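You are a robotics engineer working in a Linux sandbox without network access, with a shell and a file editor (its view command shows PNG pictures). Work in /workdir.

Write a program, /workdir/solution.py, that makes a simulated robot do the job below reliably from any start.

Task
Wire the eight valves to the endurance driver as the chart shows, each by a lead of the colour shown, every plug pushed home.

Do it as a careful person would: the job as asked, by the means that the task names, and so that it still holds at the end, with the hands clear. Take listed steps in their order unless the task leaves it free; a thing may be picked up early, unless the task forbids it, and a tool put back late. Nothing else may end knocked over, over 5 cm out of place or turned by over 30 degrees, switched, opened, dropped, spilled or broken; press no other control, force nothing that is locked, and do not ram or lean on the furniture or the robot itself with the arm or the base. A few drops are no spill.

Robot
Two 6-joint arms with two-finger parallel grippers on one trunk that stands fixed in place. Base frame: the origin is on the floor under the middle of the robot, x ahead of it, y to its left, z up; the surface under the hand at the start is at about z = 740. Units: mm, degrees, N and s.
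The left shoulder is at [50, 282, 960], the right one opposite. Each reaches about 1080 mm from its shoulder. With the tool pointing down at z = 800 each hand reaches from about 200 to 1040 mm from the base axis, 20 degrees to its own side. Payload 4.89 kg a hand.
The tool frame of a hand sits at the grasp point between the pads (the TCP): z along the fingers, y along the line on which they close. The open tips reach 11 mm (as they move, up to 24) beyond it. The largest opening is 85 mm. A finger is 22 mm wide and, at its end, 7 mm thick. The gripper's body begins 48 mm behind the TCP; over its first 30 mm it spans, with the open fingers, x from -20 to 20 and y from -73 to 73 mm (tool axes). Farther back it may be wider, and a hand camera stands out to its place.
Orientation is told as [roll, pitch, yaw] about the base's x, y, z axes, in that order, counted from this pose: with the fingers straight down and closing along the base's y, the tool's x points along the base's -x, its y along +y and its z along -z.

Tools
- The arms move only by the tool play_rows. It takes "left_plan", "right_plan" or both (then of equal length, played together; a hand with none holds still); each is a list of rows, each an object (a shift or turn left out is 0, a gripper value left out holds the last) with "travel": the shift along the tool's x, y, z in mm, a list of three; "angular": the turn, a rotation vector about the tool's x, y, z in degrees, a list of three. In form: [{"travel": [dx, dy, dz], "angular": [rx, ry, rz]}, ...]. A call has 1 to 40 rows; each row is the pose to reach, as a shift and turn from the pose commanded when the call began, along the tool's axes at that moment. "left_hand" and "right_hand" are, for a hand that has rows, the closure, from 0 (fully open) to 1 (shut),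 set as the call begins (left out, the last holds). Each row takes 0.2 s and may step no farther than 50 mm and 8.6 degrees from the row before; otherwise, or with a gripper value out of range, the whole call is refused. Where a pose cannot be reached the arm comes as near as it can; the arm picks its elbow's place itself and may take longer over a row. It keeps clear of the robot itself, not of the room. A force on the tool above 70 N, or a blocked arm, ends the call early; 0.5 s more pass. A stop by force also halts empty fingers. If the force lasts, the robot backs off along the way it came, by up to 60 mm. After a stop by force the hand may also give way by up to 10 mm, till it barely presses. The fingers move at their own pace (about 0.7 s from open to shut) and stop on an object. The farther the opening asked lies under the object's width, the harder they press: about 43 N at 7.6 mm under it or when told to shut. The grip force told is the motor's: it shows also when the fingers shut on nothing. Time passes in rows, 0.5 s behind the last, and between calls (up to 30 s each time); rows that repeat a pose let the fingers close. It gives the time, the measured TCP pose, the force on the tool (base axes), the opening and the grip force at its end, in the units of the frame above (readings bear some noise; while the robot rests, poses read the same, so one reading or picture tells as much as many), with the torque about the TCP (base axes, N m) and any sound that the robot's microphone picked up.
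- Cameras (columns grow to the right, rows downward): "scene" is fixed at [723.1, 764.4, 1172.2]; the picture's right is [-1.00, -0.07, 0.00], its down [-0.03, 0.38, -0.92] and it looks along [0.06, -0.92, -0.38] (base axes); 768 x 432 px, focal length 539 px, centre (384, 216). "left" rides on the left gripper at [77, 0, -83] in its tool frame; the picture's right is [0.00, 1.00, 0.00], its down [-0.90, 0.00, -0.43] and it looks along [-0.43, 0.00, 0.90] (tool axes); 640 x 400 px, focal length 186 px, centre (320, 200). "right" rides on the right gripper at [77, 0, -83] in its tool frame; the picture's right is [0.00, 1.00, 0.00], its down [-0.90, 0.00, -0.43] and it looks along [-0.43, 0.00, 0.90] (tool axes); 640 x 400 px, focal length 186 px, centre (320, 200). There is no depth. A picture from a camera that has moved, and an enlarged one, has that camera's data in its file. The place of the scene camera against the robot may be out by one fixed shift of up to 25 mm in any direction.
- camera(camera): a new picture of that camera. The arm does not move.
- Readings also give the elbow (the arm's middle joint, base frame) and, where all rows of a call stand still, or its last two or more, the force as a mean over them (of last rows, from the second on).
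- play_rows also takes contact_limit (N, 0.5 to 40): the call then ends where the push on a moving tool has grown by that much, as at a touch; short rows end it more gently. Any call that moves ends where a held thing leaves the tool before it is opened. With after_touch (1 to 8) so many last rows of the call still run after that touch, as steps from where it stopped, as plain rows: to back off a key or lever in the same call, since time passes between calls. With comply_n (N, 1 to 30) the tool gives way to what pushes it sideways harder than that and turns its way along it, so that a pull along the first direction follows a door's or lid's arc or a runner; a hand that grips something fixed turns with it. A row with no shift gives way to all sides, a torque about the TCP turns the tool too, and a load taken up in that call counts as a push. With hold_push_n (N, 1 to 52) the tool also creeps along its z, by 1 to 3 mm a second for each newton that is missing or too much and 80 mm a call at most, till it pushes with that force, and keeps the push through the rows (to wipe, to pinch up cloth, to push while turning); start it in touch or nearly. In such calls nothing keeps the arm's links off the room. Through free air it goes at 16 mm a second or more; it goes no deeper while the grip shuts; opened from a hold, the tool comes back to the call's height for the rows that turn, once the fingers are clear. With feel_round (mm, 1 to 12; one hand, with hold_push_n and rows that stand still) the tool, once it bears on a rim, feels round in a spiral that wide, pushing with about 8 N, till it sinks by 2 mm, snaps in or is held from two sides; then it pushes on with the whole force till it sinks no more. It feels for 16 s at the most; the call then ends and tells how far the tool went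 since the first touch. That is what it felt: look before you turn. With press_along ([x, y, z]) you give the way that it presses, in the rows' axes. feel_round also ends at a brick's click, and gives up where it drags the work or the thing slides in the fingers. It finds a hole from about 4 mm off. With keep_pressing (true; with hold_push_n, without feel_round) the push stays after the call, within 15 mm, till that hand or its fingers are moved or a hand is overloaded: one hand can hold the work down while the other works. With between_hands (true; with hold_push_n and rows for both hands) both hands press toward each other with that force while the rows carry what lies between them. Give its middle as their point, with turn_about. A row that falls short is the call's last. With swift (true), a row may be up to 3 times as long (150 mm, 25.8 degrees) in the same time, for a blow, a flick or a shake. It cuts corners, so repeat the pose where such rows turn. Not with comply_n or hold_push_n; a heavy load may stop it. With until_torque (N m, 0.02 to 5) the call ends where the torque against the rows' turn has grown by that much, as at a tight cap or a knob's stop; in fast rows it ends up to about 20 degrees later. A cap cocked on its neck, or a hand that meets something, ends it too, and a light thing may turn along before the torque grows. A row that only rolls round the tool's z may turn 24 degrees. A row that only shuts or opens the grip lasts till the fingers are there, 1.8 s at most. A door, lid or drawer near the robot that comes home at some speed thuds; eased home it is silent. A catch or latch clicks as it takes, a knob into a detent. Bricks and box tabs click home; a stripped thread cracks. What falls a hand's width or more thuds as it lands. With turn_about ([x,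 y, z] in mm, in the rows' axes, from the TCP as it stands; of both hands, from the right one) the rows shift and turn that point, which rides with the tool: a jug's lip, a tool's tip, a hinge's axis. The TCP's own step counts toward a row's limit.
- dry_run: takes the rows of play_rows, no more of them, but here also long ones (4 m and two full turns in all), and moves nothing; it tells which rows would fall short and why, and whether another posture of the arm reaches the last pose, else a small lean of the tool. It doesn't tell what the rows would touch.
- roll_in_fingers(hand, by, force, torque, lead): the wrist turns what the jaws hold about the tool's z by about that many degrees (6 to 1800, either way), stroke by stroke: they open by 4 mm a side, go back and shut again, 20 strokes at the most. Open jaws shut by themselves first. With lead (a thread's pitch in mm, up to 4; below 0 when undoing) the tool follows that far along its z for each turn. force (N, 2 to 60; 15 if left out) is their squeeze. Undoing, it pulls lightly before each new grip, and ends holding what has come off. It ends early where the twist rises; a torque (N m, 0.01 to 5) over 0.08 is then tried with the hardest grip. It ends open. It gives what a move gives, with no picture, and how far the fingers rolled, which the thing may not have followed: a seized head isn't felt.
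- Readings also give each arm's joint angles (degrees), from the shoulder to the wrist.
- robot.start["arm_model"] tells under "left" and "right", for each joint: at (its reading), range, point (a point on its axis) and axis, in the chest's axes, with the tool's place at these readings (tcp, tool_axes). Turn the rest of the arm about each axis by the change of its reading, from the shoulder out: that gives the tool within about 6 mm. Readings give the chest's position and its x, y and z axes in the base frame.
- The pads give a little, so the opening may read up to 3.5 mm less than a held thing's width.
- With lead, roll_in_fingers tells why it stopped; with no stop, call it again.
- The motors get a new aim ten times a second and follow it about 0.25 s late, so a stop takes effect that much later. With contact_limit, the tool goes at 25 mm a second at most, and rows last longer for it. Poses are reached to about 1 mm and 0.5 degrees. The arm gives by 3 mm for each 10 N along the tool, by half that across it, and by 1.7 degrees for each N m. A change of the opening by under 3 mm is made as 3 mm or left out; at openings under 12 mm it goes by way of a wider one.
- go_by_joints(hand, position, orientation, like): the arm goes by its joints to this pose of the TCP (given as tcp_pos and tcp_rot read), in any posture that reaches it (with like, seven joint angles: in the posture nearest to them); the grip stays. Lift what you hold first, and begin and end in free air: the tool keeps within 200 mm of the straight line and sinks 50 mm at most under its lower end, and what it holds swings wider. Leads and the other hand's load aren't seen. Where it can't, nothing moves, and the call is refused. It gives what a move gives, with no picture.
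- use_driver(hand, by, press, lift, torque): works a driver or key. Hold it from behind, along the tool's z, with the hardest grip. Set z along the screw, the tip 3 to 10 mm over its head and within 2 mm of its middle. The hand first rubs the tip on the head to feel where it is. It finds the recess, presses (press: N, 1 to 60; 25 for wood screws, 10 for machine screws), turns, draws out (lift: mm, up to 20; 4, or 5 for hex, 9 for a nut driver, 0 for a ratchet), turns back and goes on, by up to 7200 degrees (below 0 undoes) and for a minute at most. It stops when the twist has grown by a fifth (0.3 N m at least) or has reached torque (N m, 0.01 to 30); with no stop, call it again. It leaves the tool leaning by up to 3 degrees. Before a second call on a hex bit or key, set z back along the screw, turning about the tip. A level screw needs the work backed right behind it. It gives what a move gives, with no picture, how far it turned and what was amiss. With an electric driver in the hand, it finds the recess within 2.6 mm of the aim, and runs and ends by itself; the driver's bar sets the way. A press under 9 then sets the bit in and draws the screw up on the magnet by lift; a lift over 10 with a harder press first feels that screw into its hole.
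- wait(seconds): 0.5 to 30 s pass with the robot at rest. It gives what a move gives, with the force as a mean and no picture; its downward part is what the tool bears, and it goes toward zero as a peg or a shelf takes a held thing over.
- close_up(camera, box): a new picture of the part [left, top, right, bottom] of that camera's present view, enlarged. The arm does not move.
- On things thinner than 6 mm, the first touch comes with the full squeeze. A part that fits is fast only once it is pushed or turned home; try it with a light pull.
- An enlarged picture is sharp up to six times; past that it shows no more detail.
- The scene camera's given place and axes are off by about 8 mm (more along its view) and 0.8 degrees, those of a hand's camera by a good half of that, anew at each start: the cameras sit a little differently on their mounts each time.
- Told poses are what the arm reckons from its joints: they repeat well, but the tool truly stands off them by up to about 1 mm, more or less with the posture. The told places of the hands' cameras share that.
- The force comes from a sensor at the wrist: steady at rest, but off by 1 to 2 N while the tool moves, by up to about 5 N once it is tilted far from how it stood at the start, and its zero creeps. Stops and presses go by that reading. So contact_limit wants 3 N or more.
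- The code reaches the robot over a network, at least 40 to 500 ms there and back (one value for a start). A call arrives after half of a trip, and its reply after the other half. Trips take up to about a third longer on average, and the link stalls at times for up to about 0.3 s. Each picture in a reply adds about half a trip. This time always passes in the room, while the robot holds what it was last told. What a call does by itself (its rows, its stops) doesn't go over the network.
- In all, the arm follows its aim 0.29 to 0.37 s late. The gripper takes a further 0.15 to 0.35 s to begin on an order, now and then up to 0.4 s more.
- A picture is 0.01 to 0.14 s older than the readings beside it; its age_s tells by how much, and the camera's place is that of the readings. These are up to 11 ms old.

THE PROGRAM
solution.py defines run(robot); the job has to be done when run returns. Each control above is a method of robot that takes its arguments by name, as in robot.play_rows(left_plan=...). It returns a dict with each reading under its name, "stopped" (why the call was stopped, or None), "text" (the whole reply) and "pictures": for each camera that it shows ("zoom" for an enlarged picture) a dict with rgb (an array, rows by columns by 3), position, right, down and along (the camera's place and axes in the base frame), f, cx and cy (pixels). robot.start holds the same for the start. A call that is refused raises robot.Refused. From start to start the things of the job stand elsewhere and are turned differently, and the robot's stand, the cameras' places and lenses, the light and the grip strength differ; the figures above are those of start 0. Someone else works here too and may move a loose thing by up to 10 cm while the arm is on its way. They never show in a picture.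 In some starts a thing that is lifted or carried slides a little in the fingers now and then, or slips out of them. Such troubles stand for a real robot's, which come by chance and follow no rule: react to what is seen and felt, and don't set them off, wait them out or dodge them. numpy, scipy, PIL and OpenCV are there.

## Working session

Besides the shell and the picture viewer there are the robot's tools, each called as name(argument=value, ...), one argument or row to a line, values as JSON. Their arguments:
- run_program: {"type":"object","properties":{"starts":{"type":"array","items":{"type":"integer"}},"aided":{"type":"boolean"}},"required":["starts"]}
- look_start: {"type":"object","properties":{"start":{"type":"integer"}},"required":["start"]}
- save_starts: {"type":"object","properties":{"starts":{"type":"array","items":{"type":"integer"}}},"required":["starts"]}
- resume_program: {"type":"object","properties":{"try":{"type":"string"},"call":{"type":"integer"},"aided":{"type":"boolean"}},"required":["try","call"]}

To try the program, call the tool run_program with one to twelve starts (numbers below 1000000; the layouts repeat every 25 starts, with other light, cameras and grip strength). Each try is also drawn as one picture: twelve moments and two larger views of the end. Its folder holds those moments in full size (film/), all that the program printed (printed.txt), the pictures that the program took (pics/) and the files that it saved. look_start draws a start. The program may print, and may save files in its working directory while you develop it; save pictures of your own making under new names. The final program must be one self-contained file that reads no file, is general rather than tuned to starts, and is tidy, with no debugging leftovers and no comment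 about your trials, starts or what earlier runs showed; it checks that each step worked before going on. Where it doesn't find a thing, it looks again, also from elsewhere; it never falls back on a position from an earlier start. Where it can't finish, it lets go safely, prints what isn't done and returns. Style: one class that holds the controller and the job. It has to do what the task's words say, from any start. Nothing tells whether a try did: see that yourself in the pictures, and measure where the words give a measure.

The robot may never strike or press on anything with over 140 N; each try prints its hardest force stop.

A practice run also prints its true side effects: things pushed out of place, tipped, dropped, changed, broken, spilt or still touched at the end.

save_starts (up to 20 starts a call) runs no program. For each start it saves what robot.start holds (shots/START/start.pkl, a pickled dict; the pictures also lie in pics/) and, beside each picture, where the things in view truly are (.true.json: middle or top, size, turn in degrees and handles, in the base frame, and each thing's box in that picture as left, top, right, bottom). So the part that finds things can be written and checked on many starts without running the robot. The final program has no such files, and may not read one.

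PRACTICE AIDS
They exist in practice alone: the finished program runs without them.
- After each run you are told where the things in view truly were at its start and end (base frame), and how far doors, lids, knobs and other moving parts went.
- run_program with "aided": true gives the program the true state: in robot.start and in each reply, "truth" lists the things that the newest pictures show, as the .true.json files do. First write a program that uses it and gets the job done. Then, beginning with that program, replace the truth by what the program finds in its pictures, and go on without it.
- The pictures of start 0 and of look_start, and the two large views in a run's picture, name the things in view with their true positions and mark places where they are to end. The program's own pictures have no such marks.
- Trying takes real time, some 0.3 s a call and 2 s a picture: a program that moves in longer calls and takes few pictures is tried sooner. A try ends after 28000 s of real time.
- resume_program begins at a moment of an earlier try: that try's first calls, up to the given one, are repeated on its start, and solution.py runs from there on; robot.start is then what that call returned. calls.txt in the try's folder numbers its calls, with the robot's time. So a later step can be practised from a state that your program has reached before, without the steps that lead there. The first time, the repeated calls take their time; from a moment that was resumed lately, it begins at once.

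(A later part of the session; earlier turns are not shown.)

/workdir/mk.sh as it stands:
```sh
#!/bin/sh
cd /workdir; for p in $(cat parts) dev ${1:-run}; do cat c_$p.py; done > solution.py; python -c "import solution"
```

```bash
cd /workdir && cat c_job.py c_dev.py c_run.py
```

```text
    # Handing over

    def station(self, hand, aside, height):
        """A place over the free table, straight ahead of the robot."""
        return np.array([self.on_rig(125, 0, 0)[0], SIDE[hand] * aside, self.table + height])

    def offering(self, hand):
        """The tool's axes with which the cord leaves the held plug upward and ahead."""
        tail = self.held[hand]["axis"]
        pitch = 55 if tail[0] > 0 else np.degrees(np.arctan2(tail[2], -tail[0])) + 72
        return self.attitude(-SIDE[hand] * 25, np.clip(pitch, 38, 75))

    def hanging_offset(self, hand):
        """Where the free plug hangs from the offering hand."""
        plug, axes = self.held[hand], self.offering(hand)
        tail = axes @ plug["axis"]
        return (axes @ plug["middle"] + 35 * self.unit(tail * [1, 1, 0])
                - (333 - 45 * tail[2] - plug["along"]) * Z)

    def rise(self, hands, height=250):
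        """Takes the hands up together; an empty one first draws back along its fingers."""
        for hand in hands:
            place, axes = self.aim[hand]
            if hand not in self.held and place[2] < self.table + 180:
                self.travel({hand: [(place - 140 * axes[:, 2], axes)]}, speed=100)
        lift = max(self.table + height - self.aim[hand][0][2] for hand in hands)
        if lift > 10:
            self.travel({hand: [(self.aim[hand][0] + lift * Z, self.aim[hand][1])] for hand in hands},
                        speed=100 if any(hand in self.held for hand in hands) else 200)

    def hang_from(self, hand):
        """Lets the lead hang from this hand alone."""
        other = OTHER[hand]
        high = self.station(hand, 25, 212 - self.hanging_offset(hand)[2]), self.offering(hand)
        place = self.aim[hand][0]
        if other not in self.held:
            self.travel({hand: [(place + max(0, high[0][2] - 50 - place[2]) * Z, high[1]), high]},
                        speed=120, ramp=1.2)
            return
        if place[2] < self.aim[other][0][2] + 200:
            low = self.station(other, 0, 215) + 40 * X, self.offering(other)
            self.travel({hand: [(self.station(hand, 105, 360), high[1]), high],
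                         other: [(self.station(other, 105, 360), low[1]), low]}, speed=120)
        del self.held[other]
        self.grip(other, 70)

    def holding_pose(self, heading, middle, axis, plug):
        """The tool's pose that puts a plug held thus at the middle and along the axis."""
        axes = self.attitude(heading, HOLD_PITCH)
        axes = Rotation.align_vectors([axis], [axes @ plug["axis"]])[0].as_matrix() @ axes
        return middle - axes @ plug["middle"], axes

    def sight_hanging(self, hand, plug, spreads):
        for spread in spreads:
            view = self.look_at(hand, plug["middle"], spread + 30)
            found = self.hanging_plug(view, plug["colour"], plug["middle"], spread)
            self.show(view, [found])
            self.note(f"hanging {self.brief(found)}")
            if found:
                return found
        raise Trouble("the hanging plug is not in sight")

    def await_rest(self, hand, plug):
        """Watches the hanging plug until it has stopped swinging."""
        for _ in range(8):
            seen = [self.sight_hanging(hand, plug, (35, 70, 70)) for _ in range(3)]
            plug = dict(plug, middle=np.mean([one["middle"] for one in seen], 0),
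                        axis=self.unit(np.mean([one["axis"] for one in seen], 0)))
            swing = np.ptp([one["middle"] for one in seen], axis=0).max()
            if swing < 4:
                break
            self.state = self.robot.wait(seconds=float(np.clip(2.5 * np.log(swing / 2), 1, 8)))
        return plug

    def catch(self, hand):
        """Takes the plug that hangs from the other hand."""
        other, heading = OTHER[hand], -SIDE[hand] * 25
        wanted = {"colour": self.held[other]["colour"], "middle": HOLD_PLACE, "along": 0,
                  "axis": Z @ self.attitude(0, HOLD_PITCH), "ready": False}
        plug = dict(wanted, middle=self.aim[other][0] + self.hanging_offset(other), axis=Z)
        ahead = self.turn(Z * heading) @ X
        self.travel({hand: [self.holding_pose(heading, plug["middle"] - 130 * ahead, Z, wanted)]},
                    openings={hand: 70}, rest=1)
        plug = self.sight_hanging(hand, plug, (80, 80, 130))
        self.travel({hand: [self.holding_pose(heading, plug["middle"] - 60 * ahead, Z, wanted)]})
        plug = self.await_rest(hand, plug)
        self.travel({hand: [self.holding_pose(heading, plug["middle"], plug["axis"], wanted)]},
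                    speed=100, rest=1)
        self.grip(hand, 0)
        if self.opening(hand) < EMPTY:
            raise Trouble("the fingers missed the hanging plug")
        self.held[hand] = wanted
        self.measure_held(hand)

    def measure_held(self, hand):
        """Measures how the plug sits between the pads; it must sit well enough to go home."""
        plug = self.held[hand]
        plug["ready"] = False
        place, axes = self.pose(hand)
        camera = self.view_in_tool(hand)
        for radius in (30, 40):
            view = self.look_at(hand, place + axes @ (plug["middle"] - 5 * plug["axis"]), radius)
            view.update(place=camera["place"], axes=camera["axes"])
            found = self.gripped_plug(view, plug)
            self.show(view, [found], True)
            self.note(f"held {hand} {self.brief(found)} width {self.opening(hand)}")
            if found:
                plug.update(middle=found["middle"], axis=found["axis"])
                break
        if (not found or not 12 < self.opening(hand) < 16.5
                or np.linalg.norm(plug["middle"] - HOLD_PLACE) > 5.5
                or self.angle(plug["axis"], Z @ self.attitude(0, HOLD_PITCH)) > 12):
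            raise Trouble("the plug sits badly in the fingers")
        plug["ready"] = True

    # Plugging in

    def seat_pose(self, hand, socket, back, left, height):
        """The pose that holds the face of the plug's collar so far from the socket."""
        middle = (self.sockets[hand][socket]
                  + self.turn(Z * self.rig[1]) @ [back, left, height - COLLAR_END])
        plug = self.held.get(hand, {"middle": HOLD_PLACE, "axis": Z @ self.attitude(0, HOLD_PITCH)})
        return self.holding_pose(self.rig[1] - SIDE[hand] * 15 * (socket in DRIVER), middle, Z, plug)

    def push(self, hand, socket, back, left):
        """Pushes the plug down beside the socket's measured middle; tells whether it went home."""
        self.travel({hand: [self.seat_pose(hand, socket, back, left, 13.5)]}, speed=50, rest=1)
        zero, home = self.force(hand), self.seat_pose(hand, socket, 0, 0, 0)[0]
        for height in (3, -3, -7, -10):
            self.glide({hand: [self.seat_pose(hand, socket, back, left, height)]}, speed=15, ramp=0.2)
            short, load = self.pose(hand)[0][2] - home[2], self.force(hand)[2] - zero[2]
            self.note(f"push {socket} {back} {left} {height}: off {self.pose(hand)[0] - home} F {self.force(hand) - zero} {'snap' in self.state['text']}")
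            if "snap" in self.state["text"] and short < 2.5:
                self.glide({hand: [self.seat_pose(hand, socket, back, left, short)]}, speed=15, ramp=0.2)
                self.note(f"relaxed {hand}: off {self.pose(hand)[0] - home} F {self.force(hand) - zero}")
                self.sockets[hand] += 0.5 * np.clip(self.pose(hand)[0] - home, -1.5, 1.5)
                return True
            if short > 8.7 or load > 28 or self.state["stopped"]:
                break
        self.travel({hand: [self.seat_pose(hand, socket, back, left, 16)]}, speed=30, ramp=0.2)
        return False

    def plug_in(self, hand, socket):
        self.travel({hand: [self.seat_pose(hand, socket, 0, 0, 55)]}, speed=80)
        self.show(self.look_at(hand, self.sockets[hand][socket], 45), [])
        for back, left in ((0, 0), (1.6, 0), (-1.6, 0), (0, 1.5), (0, -1.5), (3.2, 0), (-3.2, 0)):
            self.measure_held(hand)
            if self.push(hand, socket, back, left):
                self.plugged[socket] = self.held.pop(hand)["colour"]
                self.grip(hand, 23)
                self.withdraw(hand)
                return
        self.held[hand]["ready"] = False
        raise Trouble("the plug does not go home")

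    def withdraw(self, hand):
        """Draws the open fingers back from a seated plug and moves the hand out of the way."""
        place, axes = self.aim[hand]
        clear = place - 140 * axes[:, 2]
        self.travel({hand: [(clear, axes)]}, speed=100)
        self.travel({hand: [(clear + 60 * SIDE[hand] * Y + 60 * Z, axes),
                            (clear + 120 * SIDE[hand] * Y + 170 * Z, axes)]})

    def waiting_pose(self, hand, link, height):
        """Where the hand keeps the driver's end, behind the row, while the valve's end is handled."""
        channel, valve, _ = link
        aside = ROW_PLACES[valve] - ROW_PLACES[channel] + SIDE[hand] * 180
        return self.seat_pose(hand, channel, 110, aside, height)

    def plug_valve(self, hand, link):
        """Brings both ends down behind the row, so that the cord leaves the sockets free."""
        other, valve = OTHER[hand], link[1]
        self.travel({one: [self.holding_pose(-SIDE[one] * 15, self.station(one, 105, 340), Z,
                                             self.held[one])] for one in HANDS}, speed=120)
        for one in HANDS:
            self.measure_held(one)
        self.travel({hand: [self.seat_pose(hand, valve, 60, 0, 150),
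                            self.seat_pose(hand, valve, 30, 0, 95)],
                     other: [self.waiting_pose(other, link, 165), self.waiting_pose(other, link, 120)]},
                    speed=120)
        self.plug_in(hand, valve)

    def plug_driver(self, hand, link):
        self.travel({hand: [self.seat_pose(hand, link[0], 60, 0, 95)]}, speed=100)
        self.plug_in(hand, link[0])
        self.links.remove(link)
        self.snap("done")

    def unplug(self, hand, link):
        """Takes the valve's end out again, so that the other end can be caught anew."""
        other, valve = OTHER[hand], link[1]
        if other in self.held:
            self.rise([other], 170)
            place = self.sockets[hand][valve] + [110, SIDE[other] * 180, 135]
            self.travel({other: [(place, self.aim[other][1])]}, speed=100)
        else:
            self.rise([other])
            self.travel({other: [(self.on_rig(0, SIDE[other] * 300, 330), self.attitude(0, 35))]})
        place, axes = self.seat_pose(hand, valve, 0, 0, 0)
        clear = place - 120 * axes[:, 2]
        self.travel({hand: [(clear + 100 * Z, axes), (clear, axes)]}, openings={hand: 24})
        self.travel({hand: [(place - 25 * axes[:, 2], axes)]}, speed=100)
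        if not self.glide({hand: [(place, axes)]}, speed=25, ramp=0.2, contact_limit=10):
            raise Trouble("the fingers do not get round the seated plug")
        self.grip(hand, 0)
        colour = self.plugged.pop(valve)
        if self.opening(hand) < EMPTY:
            raise Trouble("the seated plug is gone")
        self.held[hand] = {"colour": colour, "middle": HOLD_PLACE.copy(), "along": 0,
                           "axis": Z @ axes, "ready": True}
        self.travel({hand: [(place + 25 * Z, axes)]}, speed=15, ramp=0.2)
        self.rise([one for one in HANDS if one in self.held])

    # The whole job

    def step(self):
        """Does the next stage for the first open link."""
        link = self.links[0]
        outer = "left" if link[1] < link[0] else "right"
        ready = [hand for hand in self.held if self.held[hand]["ready"]]
        self.note(f"STEP {link} held {list(self.held)} ready {ready} plugged {sorted(self.plugged)}")
        if link[1] in self.plugged:
            if OTHER[outer] in ready:
                self.plug_driver(OTHER[outer], link)
            else:
                self.unplug(outer, link)
        elif len(ready) == 2:
            self.plug_valve(outer, link)
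        elif self.held:
            holder = max(ready or self.held, key=lambda hand: self.aim[hand][0][2])
            self.hang_from(holder)
            self.catch(OTHER[holder])
        else:
            self.pick()

    def regroup(self):
        """After a setback: notes what each hand still holds and takes the hands off the work."""
        self.state = self.robot.wait(seconds=1.5)
        self.aim = {hand: self.pose(hand) for hand in HANDS}
        self.held = {hand: plug for hand, plug in self.held.items() if self.opening(hand) > EMPTY}
        for hand in HANDS:
            if hand not in self.held:
                self.rise([hand], 210)
            elif self.opening(hand) < 12:
                self.held[hand]["ready"] = False
        if self.held and self.links[0][1] not in self.plugged:
            self.rise(list(self.held), 200)
            for hand in HANDS:
                if hand not in self.held and self.aim[OTHER[hand]][0][2] < self.table + 420:
                    aside = max(330, 330 + SIDE[hand] * self.to_rig(self.aim[OTHER[hand]][0])[1])
                    self.travel({hand: [(self.on_rig(-20, SIDE[hand] * aside, 330), self.attitude(0, 35))]})

    def wire_all(self):
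        setbacks, shaken = 0, False
        while self.links and setbacks < 12:
            try:
                if shaken:
                    self.regroup()
                shaken = False
                self.mark()
                self.step()
            except (Trouble, self.robot.Refused) as trouble:
                self.note(f"TROUBLE {trouble}")
                self.snap("trouble")
                setbacks, shaken = setbacks + 1, True

    # DEV
    def note(self, text):
        with open("log.txt", "a") as f:
            f.write(f"[{self.state['clock']:.0f} c{self.robot.calls} s{getattr(self, 'shown', 0)}] " + text.replace("np.float64", "").replace("array", "") + "\n")

    def show(self, view, plugs, gripped=False):
        import pickle
        self.shown = getattr(self, "shown", 0) + 1
        im = np.ascontiguousarray(view["rgb"][:, :, ::-1].astype(np.uint8))
        for p in plugs:
            if p is None:
                continue
            mk = self.outline(view["place"], p["middle"], p["axis"], gripped)
            for (u, v), kk in zip(self.project(view, self.outline_points(view["place"], p["middle"], p["axis"], mk)), mk[:, 3]):
                cv2.circle(im, (int(u * 16), int(v * 16)), 14, (0, 0, 255) if kk else (0, 255, 0), -1, cv2.LINE_AA, 4)
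        cv2.putText(im, f"{self.shown} t{self.state['clock']:.0f}", (5, 18), 0, 0.6, (255, 0, 255), 2)
        cv2.imwrite(f"s{self.shown:03d}.jpg", im)
        pickle.dump(({k: (v.astype(np.uint8) if k == "rgb" else v) for k, v in view.items() if k in ("rgb", "f", "centre", "place", "axes")}, plugs), open(f"s{self.shown:03d}.pkl", "wb"))

    def snap(self, name):
        self.snapped = getattr(self, "snapped", 0) + 1
        im = self.robot.camera(camera="scene")["pictures"]["scene"]["rgb"][:, :, ::-1].copy()
        cv2.putText(im, f"{name} t{self.state['clock']:.0f}", (5, 18), 0, 0.6, (255, 0, 255), 2)
        cv2.imwrite(f"n{self.snapped:03d}_{name}.jpg", im)

    def mark(self):
        checkpoint(self)

    def brief_plan(self, p):
        return f"{p['hand']} cost {p['cost']:.1f} along {p['along']} at {p['point']} hd {p['heading']:.0f} pitch {p['pitch']} room {p['room']} open {p['opening']:.1f} {self.brief(p['plug'])}"

    def brief(self, p):
        if p is None:
            return "None"
        return f"{p['colour']} {p['middle']} {p['axis']} tip {p['middle'] + PIN_END * p['axis']} s{p.get('score', 0):.2f} f{p.get('fit', 0):.2f}"


class Counted:
    """Counts calls and stores the controller's state, so that a try can be resumed."""

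    def __init__(self, robot):
        self.real, self.start, self.calls, self.owner = robot, robot.start, 0, None
        self.Refused = robot.Refused

    def __getattr__(self, name):
        def call(**options):
            self.calls += 1
            return getattr(self.real, name)(**options)
        return call


def dev_controller(robot):
    import glob, pickle
    np.set_printoptions(precision=2, suppress=True, linewidth=200)
    proxy = Counted(robot)
    if robot.start["clock"] == 0:
        return Wiring(proxy)
    for name in sorted(glob.glob("/workdir/runs/*/ck_*.pkl"), reverse=True):
        if "clock" not in robot.start or abs(float(name.split("_t")[-1][:-4]) - robot.start["clock"]) < 0.06:
            saved, calls = pickle.load(open(name, "rb"))
            if np.allclose(saved["state"]["left_tcp_pos"], robot.start["left_tcp_pos"], atol=0.5):
                W = Wiring.__new__(Wiring)
                W.__dict__.update(saved, robot=proxy)
                for h in HANDS:
                    W.start["pictures"][h]["rgb"] = np.zeros((400, 640, 3), np.uint8)
                proxy.calls = calls
                print("resumed from", name)
                return W
    raise SystemExit("no checkpoint")


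def checkpoint(W):
    import pickle
    saved = {k: v for k, v in W.__dict__.items() if k != "robot"}
    saved["start"] = dict(W.start, pictures={h: dict(W.start["pictures"][h], rgb=np.broadcast_to(np.uint8(0), (400, 640, 3)).shape) for h in HANDS})
    saved["state"] = {k: v for k, v in W.state.items() if k != "pictures"}
    pickle.dump((saved, W.robot.calls), open(f"ck_{W.robot.calls:04d}_t{W.state['clock']:.1f}.pkl", "wb"))


def run(robot):
    W = dev_controller(robot)
    if not W.links:
        W.find_rig()
        W.measure_sockets()
        W.read_chart()
    W.wire_all()
    W.travel(W.both(-80, 260, 330, 0, 35))
    W.snap("end")
    print("left", W.links, "troubles", open("log.txt").read().count("TROUBLE"))
```

```bash
cd /workdir && ./mk.sh && nproc && free -g && df -h . | tail -1
```

```text
2
               total        used        free      shared  buff/cache   available
Mem:               3           0           3           0           0           3
Swap:              0           0           0
/dev/vda        252G  2.3G   79G   3% /
```

run_program(
  starts=[0,1,2,3,5,6],
)

```text
start 0: the program crashed; ended at 1116 s after 763 calls; force stops 1, the hardest at 74 N; side effects: wr yellow4 b is still touched; picture: runs/012_start0/film.png
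truly, at the start (base frame, mm): yellow test lead middle [1026.0, 246.0, 743.0]; yellow plug middle [924.0, 284.0, 747.0], turned -98.0 degrees; yellow plug middle [918.0, 237.0, 747.0], turned -98.0 degrees; blue test lead middle [1008.0, 135.0, 743.0]; blue plug middle [913.0, 186.0, 747.0], turned -105.0 degrees; blue plug middle [901.0, 138.0, 747.0], turned -106.0 degrees; blue test lead middle [933.0, -13.0, 743.0]; blue plug middle [831.0, 20.0, 747.0], turned -95.0 degrees; blue plug middle [827.0, -28.0, 747.0], turned -95.0 degrees; yellow test lead middle [931.0, 101.0, 744.0]; yellow plug middle [825.0, 102.0, 747.0], turned -78.0 degrees; yellow plug middle [830.0, 64.0, 747.0], turned -80.0 degrees; blue test lead middle [933.0, -198.0, 743.0]; blue plug middle [836.0, -151.0, 747.0], turned -103.0 degrees; blue plug middle [825.0, -198.0, 747.0], turned -103.0 degrees; yellow test lead middle [937.0, -104.0, 743.0]
truly, at the end (base frame, mm): yellow test lead middle [744.0, 157.0, 825.0]; yellow plug middle [710.0, 237.0, 821.0], turned 114.0 degrees; yellow plug middle [710.0, 72.0, 807.0], turned 50.0 degrees; blue test lead middle [737.0, 164.0, 842.0]; blue plug middle [710.0, 284.0, 821.0], turned 127.0 degrees; blue plug middle [710.0, 40.0, 807.0], turned 31.0 degrees; blue test lead middle [659.0, -228.0, 852.0]; blue plug middle [710.0, -318.0, 821.0], turned 51.0 degrees; blue plug middle [710.0, -152.0, 807.0], turned 116.0 degrees; yellow test lead middle [658.0, 159.0, 949.0]; yellow plug middle [643.0, 216.0, 782.0], turned -143.0 degrees; yellow plug middle [671.0, 153.0, 1040.0], turned -101.0 degrees; blue test lead middle [735.0, -168.0, 827.0]; blue plug middle [710.0, -57.0, 807.0], turned 135.0 degrees; blue plug middle [710.0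, -272.0, 821.0], turned 58.0 degrees; yellow test lead middle [682.0, 76.0, 886.0]
Traceback (most recent call last):
  File "solution.py", line 1191, in run
    W.travel(W.both(-80, 260, 330, 0, 35))
    ~~~~~~~~^^^^^^^^^^^^^^^^^^^^^^^^^^^^^^
  File "solution.py", line 162, in travel
    if not self.glide(paths, **options):
           ~~~~~~~~~~^^^^^^^^^^^^^^^^^^
  File "solution.py", line 156, in glide
    return all(self.play({hand: track[row:row + 40] for hand, track in tracks.items()},
  File "solution.py", line 156, in <genexpr>
    return all(self.play({hand: track[row:row + 40] for hand, track in tracks.items()},
               ~~~~~~~~~^^^^^^^^^^^^^^^^^^^^^^^^^^^^^^^^^^^^^^^^^^^^^^^^^^^^^^^^^^^^^^^
  File "solution.py", line 136, in play
    raise Trouble("the lead slipped out of the fingers")
<run_path>.Trouble: the lead slipped out of the fingers

start 1: the program ran to its end; ended at 925 s after 526 calls; force stops 0; side effects: none; picture: runs/012_start1/film.png
truly, at the start (base frame, mm): yellow test lead middle [958.0, 370.0, 743.0]; yellow plug middle [850.0, 365.0, 747.0], turned -75.0 degrees; yellow plug middle [863.0, 319.0, 747.0], turned -75.0 degrees; blue test lead middle [1005.0, 235.0, 743.0]; blue plug middle [903.0, 256.0, 747.0], turned -89.0 degrees; blue plug middle [904.0, 208.0, 747.0], turned -89.0 degrees; blue test lead middle [947.0, 17.0, 743.0]; blue plug middle [856.0, 75.0, 747.0], turned -110.0 degrees; blue plug middle [840.0, 30.0, 747.0], turned -110.0 degrees; yellow test lead middle [955.0, 133.0, 743.0]; yellow plug middle [852.0, 164.0, 747.0], turned -94.0 degrees; yellow plug middle [848.0, 116.0, 747.0], turned -94.0 degrees; blue test lead middle [967.0, -131.0, 743.0]; blue plug middle [864.0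, -100.0, 747.0], turned -94.0 degrees; blue plug middle [861.0, -147.0, 747.0], turned -94.0 degrees; yellow test lead middle [892.0, -79.0, 744.0]
truly, at the end (base frame, mm): yellow test lead middle [739.0, -108.0, 812.0]; yellow plug middle [710.0, -37.0, 807.0], turned 101.0 degrees; yellow plug middle [710.0, -176.0, 821.0], turned 32.0 degrees; blue test lead middle [741.0, -188.0, 819.0]; blue plug middle [710.0, -102.0, 807.0], turned 95.0 degrees; blue plug middle [710.0, -268.0, 821.0], turned 59.0 degrees; blue test lead middle [735.0, 214.0, 841.0]; blue plug middle [710.0, 334.0, 821.0], turned 120.0 degrees; blue plug middle [710.0, 90.0, 807.0], turned 49.0 degrees; yellow test lead middle [745.0, 208.0, 823.0]; yellow plug middle [710.0, 287.0, 821.0], turned 114.0 degrees; yellow plug middle [710.0, 122.0, 807.0], turned 46.0 degrees; blue test lead middle [735.0, -117.0, 829.0]; blue plug middle [710.0, -7.0, 807.0], turned 138.0 degrees; blue plug middle [710.0, -222.0, 821.0], turned 60.0 degrees; yellow test lead middle [733.0, -190.0, 838.0]
left [] troubles 0

start 2: the program ran to its end; ended at 843 s after 545 calls; force stops 0; side effects: none; picture: runs/012_start2/film.png
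truly, at the start (base frame, mm): yellow test lead middle [970.0, 272.0, 743.0]; yellow plug middle [863.0, 260.0, 747.0], turned -70.0 degrees; yellow plug middle [879.0, 214.0, 747.0], turned -70.0 degrees; blue test lead middle [959.0, 193.0, 743.0]; blue plug middle [859.0, 154.0, 747.0], turned -56.0 degrees; blue plug middle [886.0, 114.0, 747.0], turned -56.0 degrees; blue test lead middle [898.0, -66.0, 743.0]; blue plug middle [799.0, -24.0, 747.0], turned -100.0 degrees; blue plug middle [791.0, -71.0, 747.0], turned -100.0 degrees; yellow test lead middle [960.0, 97.0, 743.0]; yellow plug middle [861.0, 55.0, 747.0], turned -54.0 degrees; yellow plug middle [889.0, 16.0, 747.0], turned -54.0 degrees; blue test lead middle [991.0, -225.0, 745.0]; blue plug middle [895.0, -197.0, 747.0], turned -91.0 degrees; blue plug middle [894.0, -245.0, 747.0], turned -90.0 degrees; yellow test lead middle [972.0, -153.0, 743.0]
truly, at the end (base frame, mm): yellow test lead middle [741.0, -209.0, 810.0]; yellow plug middle [710.0, -137.0, 807.0], turned 104.0 degrees; yellow plug middle [710.0, -276.0, 821.0], turned 38.0 degrees; blue test lead middle [735.0, 114.0, 840.0]; blue plug middle [710.0, 234.0, 821.0], turned 122.0 degrees; blue plug middle [710.0, -10.0, 807.0], turned 58.0 degrees; blue test lead middle [672.0, -206.0, 860.0]; blue plug middle [710.0, -322.0, 821.0], turned 51.0 degrees; blue plug middle [710.0, -106.0, 807.0], turned 118.0 degrees; yellow test lead middle [732.0, -291.0, 842.0]; yellow plug middle [710.0, -170.0, 807.0], turned 101.0 degrees; yellow plug middle [710.0, -414.0, 821.0], turned 38.0 degrees; blue test lead middle [739.0, -284.0, 817.0]; blue plug middle [710.0, -202.0, 807.0], turned 80.0 degrees; blue plug middle [710.0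, -368.0, 821.0], turned 74.0 degrees; yellow test lead middle [737.0, 39.0, 829.0]
left [] troubles 0

start 3: the program ran to its end; ended at 958 s after 613 calls; force stops 0; side effects: wr blue8 a is still touched; pressed on wr right with the arm or base; picture: runs/012_start3/film.png
truly, at the start (base frame, mm): yellow test lead middle [1002.0, 302.0, 744.0]; yellow plug middle [908.0, 360.0, 747.0], turned -111.0 degrees; yellow plug middle [899.0, 317.0, 747.0], turned -115.0 degrees; blue test lead middle [932.0, 257.0, 744.0]; blue plug middle [826.0, 271.0, 747.0], turned -84.0 degrees; blue plug middle [828.0, 223.0, 747.0], turned -85.0 degrees; blue test lead middle [919.0, 63.0, 743.0]; blue plug middle [811.0, 69.0, 747.0], turned -80.0 degrees; blue plug middle [819.0, 22.0, 747.0], turned -80.0 degrees; yellow test lead middle [938.0, 164.0, 743.0]; yellow plug middle [830.0, 175.0, 747.0], turned -83.0 degrees; yellow plug middle [836.0, 127.0, 747.0], turned -83.0 degrees; blue test lead middle [919.0, -112.0, 743.0]; blue plug middle [807.0, -103.0, 747.0], turned -81.0 degrees; blue plug middle [824.0, -149.0, 747.0], turned -89.0 degrees; yellow test lead middle [948.0, -33.0, 743.0]
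truly, at the end (base frame, mm): yellow test lead middle [741.0, -106.0, 815.0]; yellow plug middle [710.0, -37.0, 807.0], turned 103.0 degrees; yellow plug middle [710.0, -176.0, 821.0], turned 16.0 degrees; blue test lead middle [937.0, 304.0, 757.0]; blue plug middle [839.0, 279.0, 747.0], turned -69.0 degrees; blue plug middle [843.0, 256.0, 747.0], turned -148.0 degrees; blue test lead middle [758.0, -187.0, 803.0]; blue plug middle [710.0, -102.0, 807.0], turned 143.0 degrees; blue plug middle [723.0, -291.0, 791.0], turned 34.0 degrees; yellow test lead middle [679.0, -176.0, 854.0]; yellow plug middle [711.0, -314.0, 821.0], turned 51.0 degrees; yellow plug middle [710.0, -70.0, 807.0], turned 79.0 degrees; blue test lead middle [760.0, -81.0, 827.0]; blue plug middle [710.0, -5.0, 808.0], turned 135.0 degrees; blue plug middle [754.0, -199.0, 814.0], turned 101.0 degrees; yellow test lead middle [704.0, 126.0, 899.0]
left [(5, 0, 'blue')] troubles 12

start 5: the program ran to its end; ended at 891 s after 538 calls; force stops 0; side effects: none; picture: runs/012_start5/film.png
truly, at the start (base frame, mm): yellow test lead middle [962.0, 248.0, 743.0]; yellow plug middle [867.0, 300.0, 747.0], turned -106.0 degrees; yellow plug middle [854.0, 254.0, 747.0], turned -106.0 degrees; blue test lead middle [924.0, 175.0, 743.0]; blue plug middle [823.0, 213.0, 747.0], turned -97.0 degrees; blue plug middle [817.0, 165.0, 747.0], turned -97.0 degrees; blue test lead middle [926.0, 33.0, 743.0]; blue plug middle [818.0, 36.0, 747.0], turned -79.0 degrees; blue plug middle [827.0, -11.0, 747.0], turned -79.0 degrees; yellow test lead middle [933.0, 107.0, 743.0]; yellow plug middle [826.0, 123.0, 747.0], turned -86.0 degrees; yellow plug middle [830.0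, 75.0, 747.0], turned -86.0 degrees; blue test lead middle [933.0, -204.0, 744.0]; blue plug middle [835.0, -154.0, 747.0], turned -103.0 degrees; blue plug middle [827.0, -201.0, 747.0], turned -104.0 degrees; yellow test lead middle [918.0, -92.0, 743.0]
truly, at the end (base frame, mm): yellow test lead middle [740.0, -160.0, 812.0]; yellow plug middle [710.0, -87.0, 807.0], turned 101.0 degrees; yellow plug middle [710.0, -226.0, 821.0], turned 34.0 degrees; blue test lead middle [743.0, -236.0, 824.0]; blue plug middle [710.0, -152.0, 807.0], turned 107.0 degrees; blue plug middle [710.0, -318.0, 821.0], turned 39.0 degrees; blue test lead middle [665.0, -168.0, 856.0]; blue plug middle [710.0, -272.0, 821.0], turned 51.0 degrees; blue plug middle [710.0, -56.0, 807.0], turned 116.0 degrees; yellow test lead middle [681.0, -229.0, 880.0]; yellow plug middle [710.0, -363.0, 821.0], turned 50.0 degrees; yellow plug middle [710.0, -120.0, 807.0], turned 115.0 degrees; blue test lead middle [737.0, 162.0, 858.0]; blue plug middle [710.0, 40.0, 807.0], turned -178.0 degrees; blue plug middle [710.0, 284.0, 821.0], turned 55.0 degrees; yellow test lead middle [739.0, 87.0, 839.0]
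left [] troubles 1

start 6: the program ran to its end; ended at 815 s after 553 calls; force stops 0; side effects: none; picture: runs/012_start6/film.png
truly, at the start (base frame, mm): yellow test lead middle [960.0, 318.0, 743.0]; yellow plug middle [858.0, 350.0, 747.0], turned -95.0 degrees; yellow plug middle [851.0, 306.0, 747.0], turned -94.0 degrees; blue test lead middle [998.0, 246.0, 743.0]; blue plug middle [892.0, 226.0, 747.0], turned -67.0 degrees; blue plug middle [908.0, 190.0, 747.0], turned -71.0 degrees; blue test lead middle [976.0, 43.0, 744.0]; blue plug middle [874.0, 80.0, 747.0], turned -98.0 degrees; blue plug middle [870.0, 35.0, 747.0], turned -97.0 degrees; yellow test lead middle [901.0, 66.0, 743.0]; yellow plug middle [805.0, 117.0, 747.0], turned -106.0 degrees; yellow plug middle [793.0, 71.0, 747.0], turned -106.0 degrees; blue test lead middle [928.0, -134.0, 743.0]; blue plug middle [828.0, -95.0, 747.0], turned -99.0 degrees; blue plug middle [821.0, -142.0, 747.0], turned -99.0 degrees; yellow test lead middle [910.0, -5.0, 743.0]
truly, at the end (base frame, mm): yellow test lead middle [740.0, -110.0, 811.0]; yellow plug middle [710.0, -37.0, 807.0], turned 97.0 degrees; yellow plug middle [710.0, -176.0, 821.0], turned 34.0 degrees; blue test lead middle [743.0, -188.0, 824.0]; blue plug middle [710.0, -102.0, 807.0], turned 105.0 degrees; blue plug middle [710.0, -268.0, 821.0], turned 34.0 degrees; blue test lead middle [737.0, 213.0, 846.0]; blue plug middle [710.0, 334.0, 821.0], turned 120.0 degrees; blue plug middle [710.0, 90.0, 807.0], turned 41.0 degrees; yellow test lead middle [735.0, -194.0, 843.0]; yellow plug middle [710.0, -70.0, 807.0], turned 135.0 degrees; yellow plug middle [710.0, -314.0, 821.0],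 turned 61.0 degrees; blue test lead middle [737.0, -117.0, 830.0]; blue plug middle [710.0, -6.0, 807.0], turned 132.0 degrees; blue plug middle [710.0, -222.0, 821.0], turned 59.0 degrees; yellow test lead middle [735.0, 141.0, 836.0]
left [] troubles 3
```

```bash
cd /workdir; for s in 0 1 2 3 5 6; do echo == $s; grep -E "TROUBLE|STEP" runs/012_start$s/log.txt | grep -B1 TROUBLE | cut -c1-170; done
```

```text
== 0
[822 c543 s185] STEP (10, 15, 'yellow') held ['left'] ready ['left'] plugged [0, 1, 2, 3, 4, 5, 6, 7, 8, 9, 11, 12, 13, 14, 15]
[826 c547 s187] TROUBLE the plug sits badly in the fingers
--
[899 c592 s198] STEP (10, 15, 'yellow') held ['left'] ready ['left'] plugged [0, 1, 2, 3, 4, 5, 6, 7, 8, 9, 11, 12, 13, 14, 15]
[950 c632 s206] TROUBLE the plug does not go home
--
[970 c642 s206] STEP (10, 15, 'yellow') held ['left', 'right'] ready ['right'] plugged [0, 1, 2, 3, 4, 5, 6, 7, 8, 9, 11, 12, 13, 14]
[986 c653 s211] TROUBLE the plug sits badly in the fingers
[990 c655 s211] STEP (10, 15, 'yellow') held ['right', 'left'] ready ['right'] plugged [0, 1, 2, 3, 4, 5, 6, 7, 8, 9, 11, 12, 13, 14]
[1001 c665 s216] TROUBLE the plug sits badly in the fingers
[1004 c667 s216] STEP (10, 15, 'yellow') held ['right', 'left'] ready ['right'] plugged [0, 1, 2, 3, 4, 5, 6, 7, 8, 9, 11, 12, 13, 14]
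[1014 c677 s221] TROUBLE the plug sits badly in the fingers
[1018 c679 s221] STEP (10, 15, 'yellow') held ['right', 'left'] ready ['right'] plugged [0, 1, 2, 3, 4, 5, 6, 7, 8, 9, 11, 12, 13, 14]
[1028 c689 s226] TROUBLE the plug sits badly in the fingers
[1032 c691 s226] STEP (10, 15, 'yellow') held ['right', 'left'] ready ['right'] plugged [0, 1, 2, 3, 4, 5, 6, 7, 8, 9, 11, 12, 13, 14]
[1042 c701 s231] TROUBLE the plug sits badly in the fingers
[1045 c703 s231] STEP (10, 15, 'yellow') held ['right', 'left'] ready ['right'] plugged [0, 1, 2, 3, 4, 5, 6, 7, 8, 9, 11, 12, 13, 14]
[1056 c713 s236] TROUBLE the plug sits badly in the fingers
[1059 c715 s236] STEP (10, 15, 'yellow') held ['right', 'left'] ready ['right'] plugged [0, 1, 2, 3, 4, 5, 6, 7, 8, 9, 11, 12, 13, 14]
[1070 c725 s241] TROUBLE the plug sits badly in the fingers
[1073 c727 s241] STEP (10, 15, 'yellow') held ['right', 'left'] ready ['right'] plugged [0, 1, 2, 3, 4, 5, 6, 7, 8, 9, 11, 12, 13, 14]
[1084 c737 s246] TROUBLE the plug sits badly in the fingers
[1087 c739 s246] STEP (10, 15, 'yellow') held ['right', 'left'] ready ['right'] plugged [0, 1, 2, 3, 4, 5, 6, 7, 8, 9, 11, 12, 13, 14]
[1098 c749 s251] TROUBLE the plug sits badly in the fingers
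[1101 c751 s251] STEP (10, 15, 'yellow') held ['right', 'left'] ready ['right'] plugged [0, 1, 2, 3, 4, 5, 6, 7, 8, 9, 11, 12, 13, 14]
[1112 c761 s256] TROUBLE the plug sits badly in the fingers
== 1
== 2
== 3
[674 c423 s139] STEP (10, 15, 'yellow') held ['left', 'right'] ready ['right'] plugged [1, 2, 3, 4, 6, 7, 8, 9, 11, 12, 13, 14]
[679 c424 s139] TROUBLE the arm was stopped on its way: stopped in row 17 (left hand): the held thing left the tool; the commanded pose is now the measured one
[682 c426 s139] STEP (10, 15, 'yellow') held ['left', 'right'] ready ['right'] plugged [1, 2, 3, 4, 6, 7, 8, 9, 11, 12, 13, 14]
[693 c437 s145] TROUBLE the plug sits badly in the fingers
--
[803 c504 s167] STEP (5, 0, 'blue') held ['right', 'left'] ready ['left'] plugged [1, 2, 3, 4, 6, 7, 8, 9, 10, 11, 12, 13, 14, 15]
[834 c520 s174] TROUBLE the arm was stopped on its way: stopped in row 7 (right hand): the arm was blocked (forearm on something outside); the commanded pose is now the m
[836 c522 s174] STEP (5, 0, 'blue') held ['left'] ready ['left'] plugged [1, 2, 3, 4, 6, 7, 8, 9, 10, 11, 12, 13, 14, 15]
[848 c530 s178] TROUBLE the arm was stopped on its way: stopped in row 8 (right hand): the arm was blocked (forearm on something outside); the commanded pose is now the m
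[851 c532 s178] STEP (5, 0, 'blue') held ['left'] ready ['left'] plugged [1, 2, 3, 4, 6, 7, 8, 9, 10, 11, 12, 13, 14, 15]
[861 c540 s182] TROUBLE the arm was stopped on its way: stopped in row 8 (right hand): the arm was blocked (forearm on something outside); the commanded pose is now the m
[864 c542 s182] STEP (5, 0, 'blue') held ['left'] ready ['left'] plugged [1, 2, 3, 4, 6, 7, 8, 9, 10, 11, 12, 13, 14, 15]
[874 c550 s186] TROUBLE the arm was stopped on its way: stopped in row 8 (right hand): the arm was blocked (forearm on something outside); the commanded pose is now the m
[877 c552 s186] STEP (5, 0, 'blue') held ['left'] ready ['left'] plugged [1, 2, 3, 4, 6, 7, 8, 9, 10, 11, 12, 13, 14, 15]
[887 c560 s190] TROUBLE the arm was stopped on its way: stopped in row 8 (right hand): the arm was blocked (forearm on something outside); the commanded pose is now the m
[890 c562 s190] STEP (5, 0, 'blue') held ['left'] ready ['left'] plugged [1, 2, 3, 4, 6, 7, 8, 9, 10, 11, 12, 13, 14, 15]
[902 c570 s194] TROUBLE the arm was stopped on its way: stopped in row 8 (right hand): the arm was blocked (forearm on something outside); the commanded pose is now the m
[904 c572 s194] STEP (5, 0, 'blue') held ['left'] ready ['left'] plugged [1, 2, 3, 4, 6, 7, 8, 9, 10, 11, 12, 13, 14, 15]
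[914 c580 s198] TROUBLE the arm was stopped on its way: stopped in row 8 (right hand): the arm was blocked (forearm on something outside); the commanded pose is now the m
[917 c582 s198] STEP (5, 0, 'blue') held ['left'] ready ['left'] plugged [1, 2, 3, 4, 6, 7, 8, 9, 10, 11, 12, 13, 14, 15]
[928 c590 s202] TROUBLE the arm was stopped on its way: stopped in row 8 (right hand): the arm was blocked (forearm on something outside); the commanded pose is now the m
[931 c592 s202] STEP (5, 0, 'blue') held ['left'] ready ['left'] plugged [1, 2, 3, 4, 6, 7, 8, 9, 10, 11, 12, 13, 14, 15]
[942 c600 s206] TROUBLE the arm was stopped on its way: stopped in row 8 (right hand): the arm was blocked (forearm on something outside); the commanded pose is now the m
[944 c602 s206] STEP (5, 0, 'blue') held ['left'] ready ['left'] plugged [1, 2, 3, 4, 6, 7, 8, 9, 10, 11, 12, 13, 14, 15]
[954 c610 s210] TROUBLE the arm was stopped on its way: stopped in row 8 (right hand): the arm was blocked (forearm on something outside); the commanded pose is now the m
== 5
[367 c224 s71] STEP (11, 14, 'blue') held ['left'] ready [] plugged [1, 3, 4, 6, 9, 12]
[397 c241 s82] TROUBLE the plug sits badly in the fingers
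== 6
[604 c410 s138] STEP (5, 0, 'blue') held [] ready [] plugged [1, 2, 3, 4, 6, 7, 8, 9, 11, 12, 13, 14]
[611 c415 s141] TROUBLE the lead is no longer there
[618 c420 s141] TROUBLE the arm does not reach its goal
[624 c425 s141] TROUBLE the arm does not reach its goal
```

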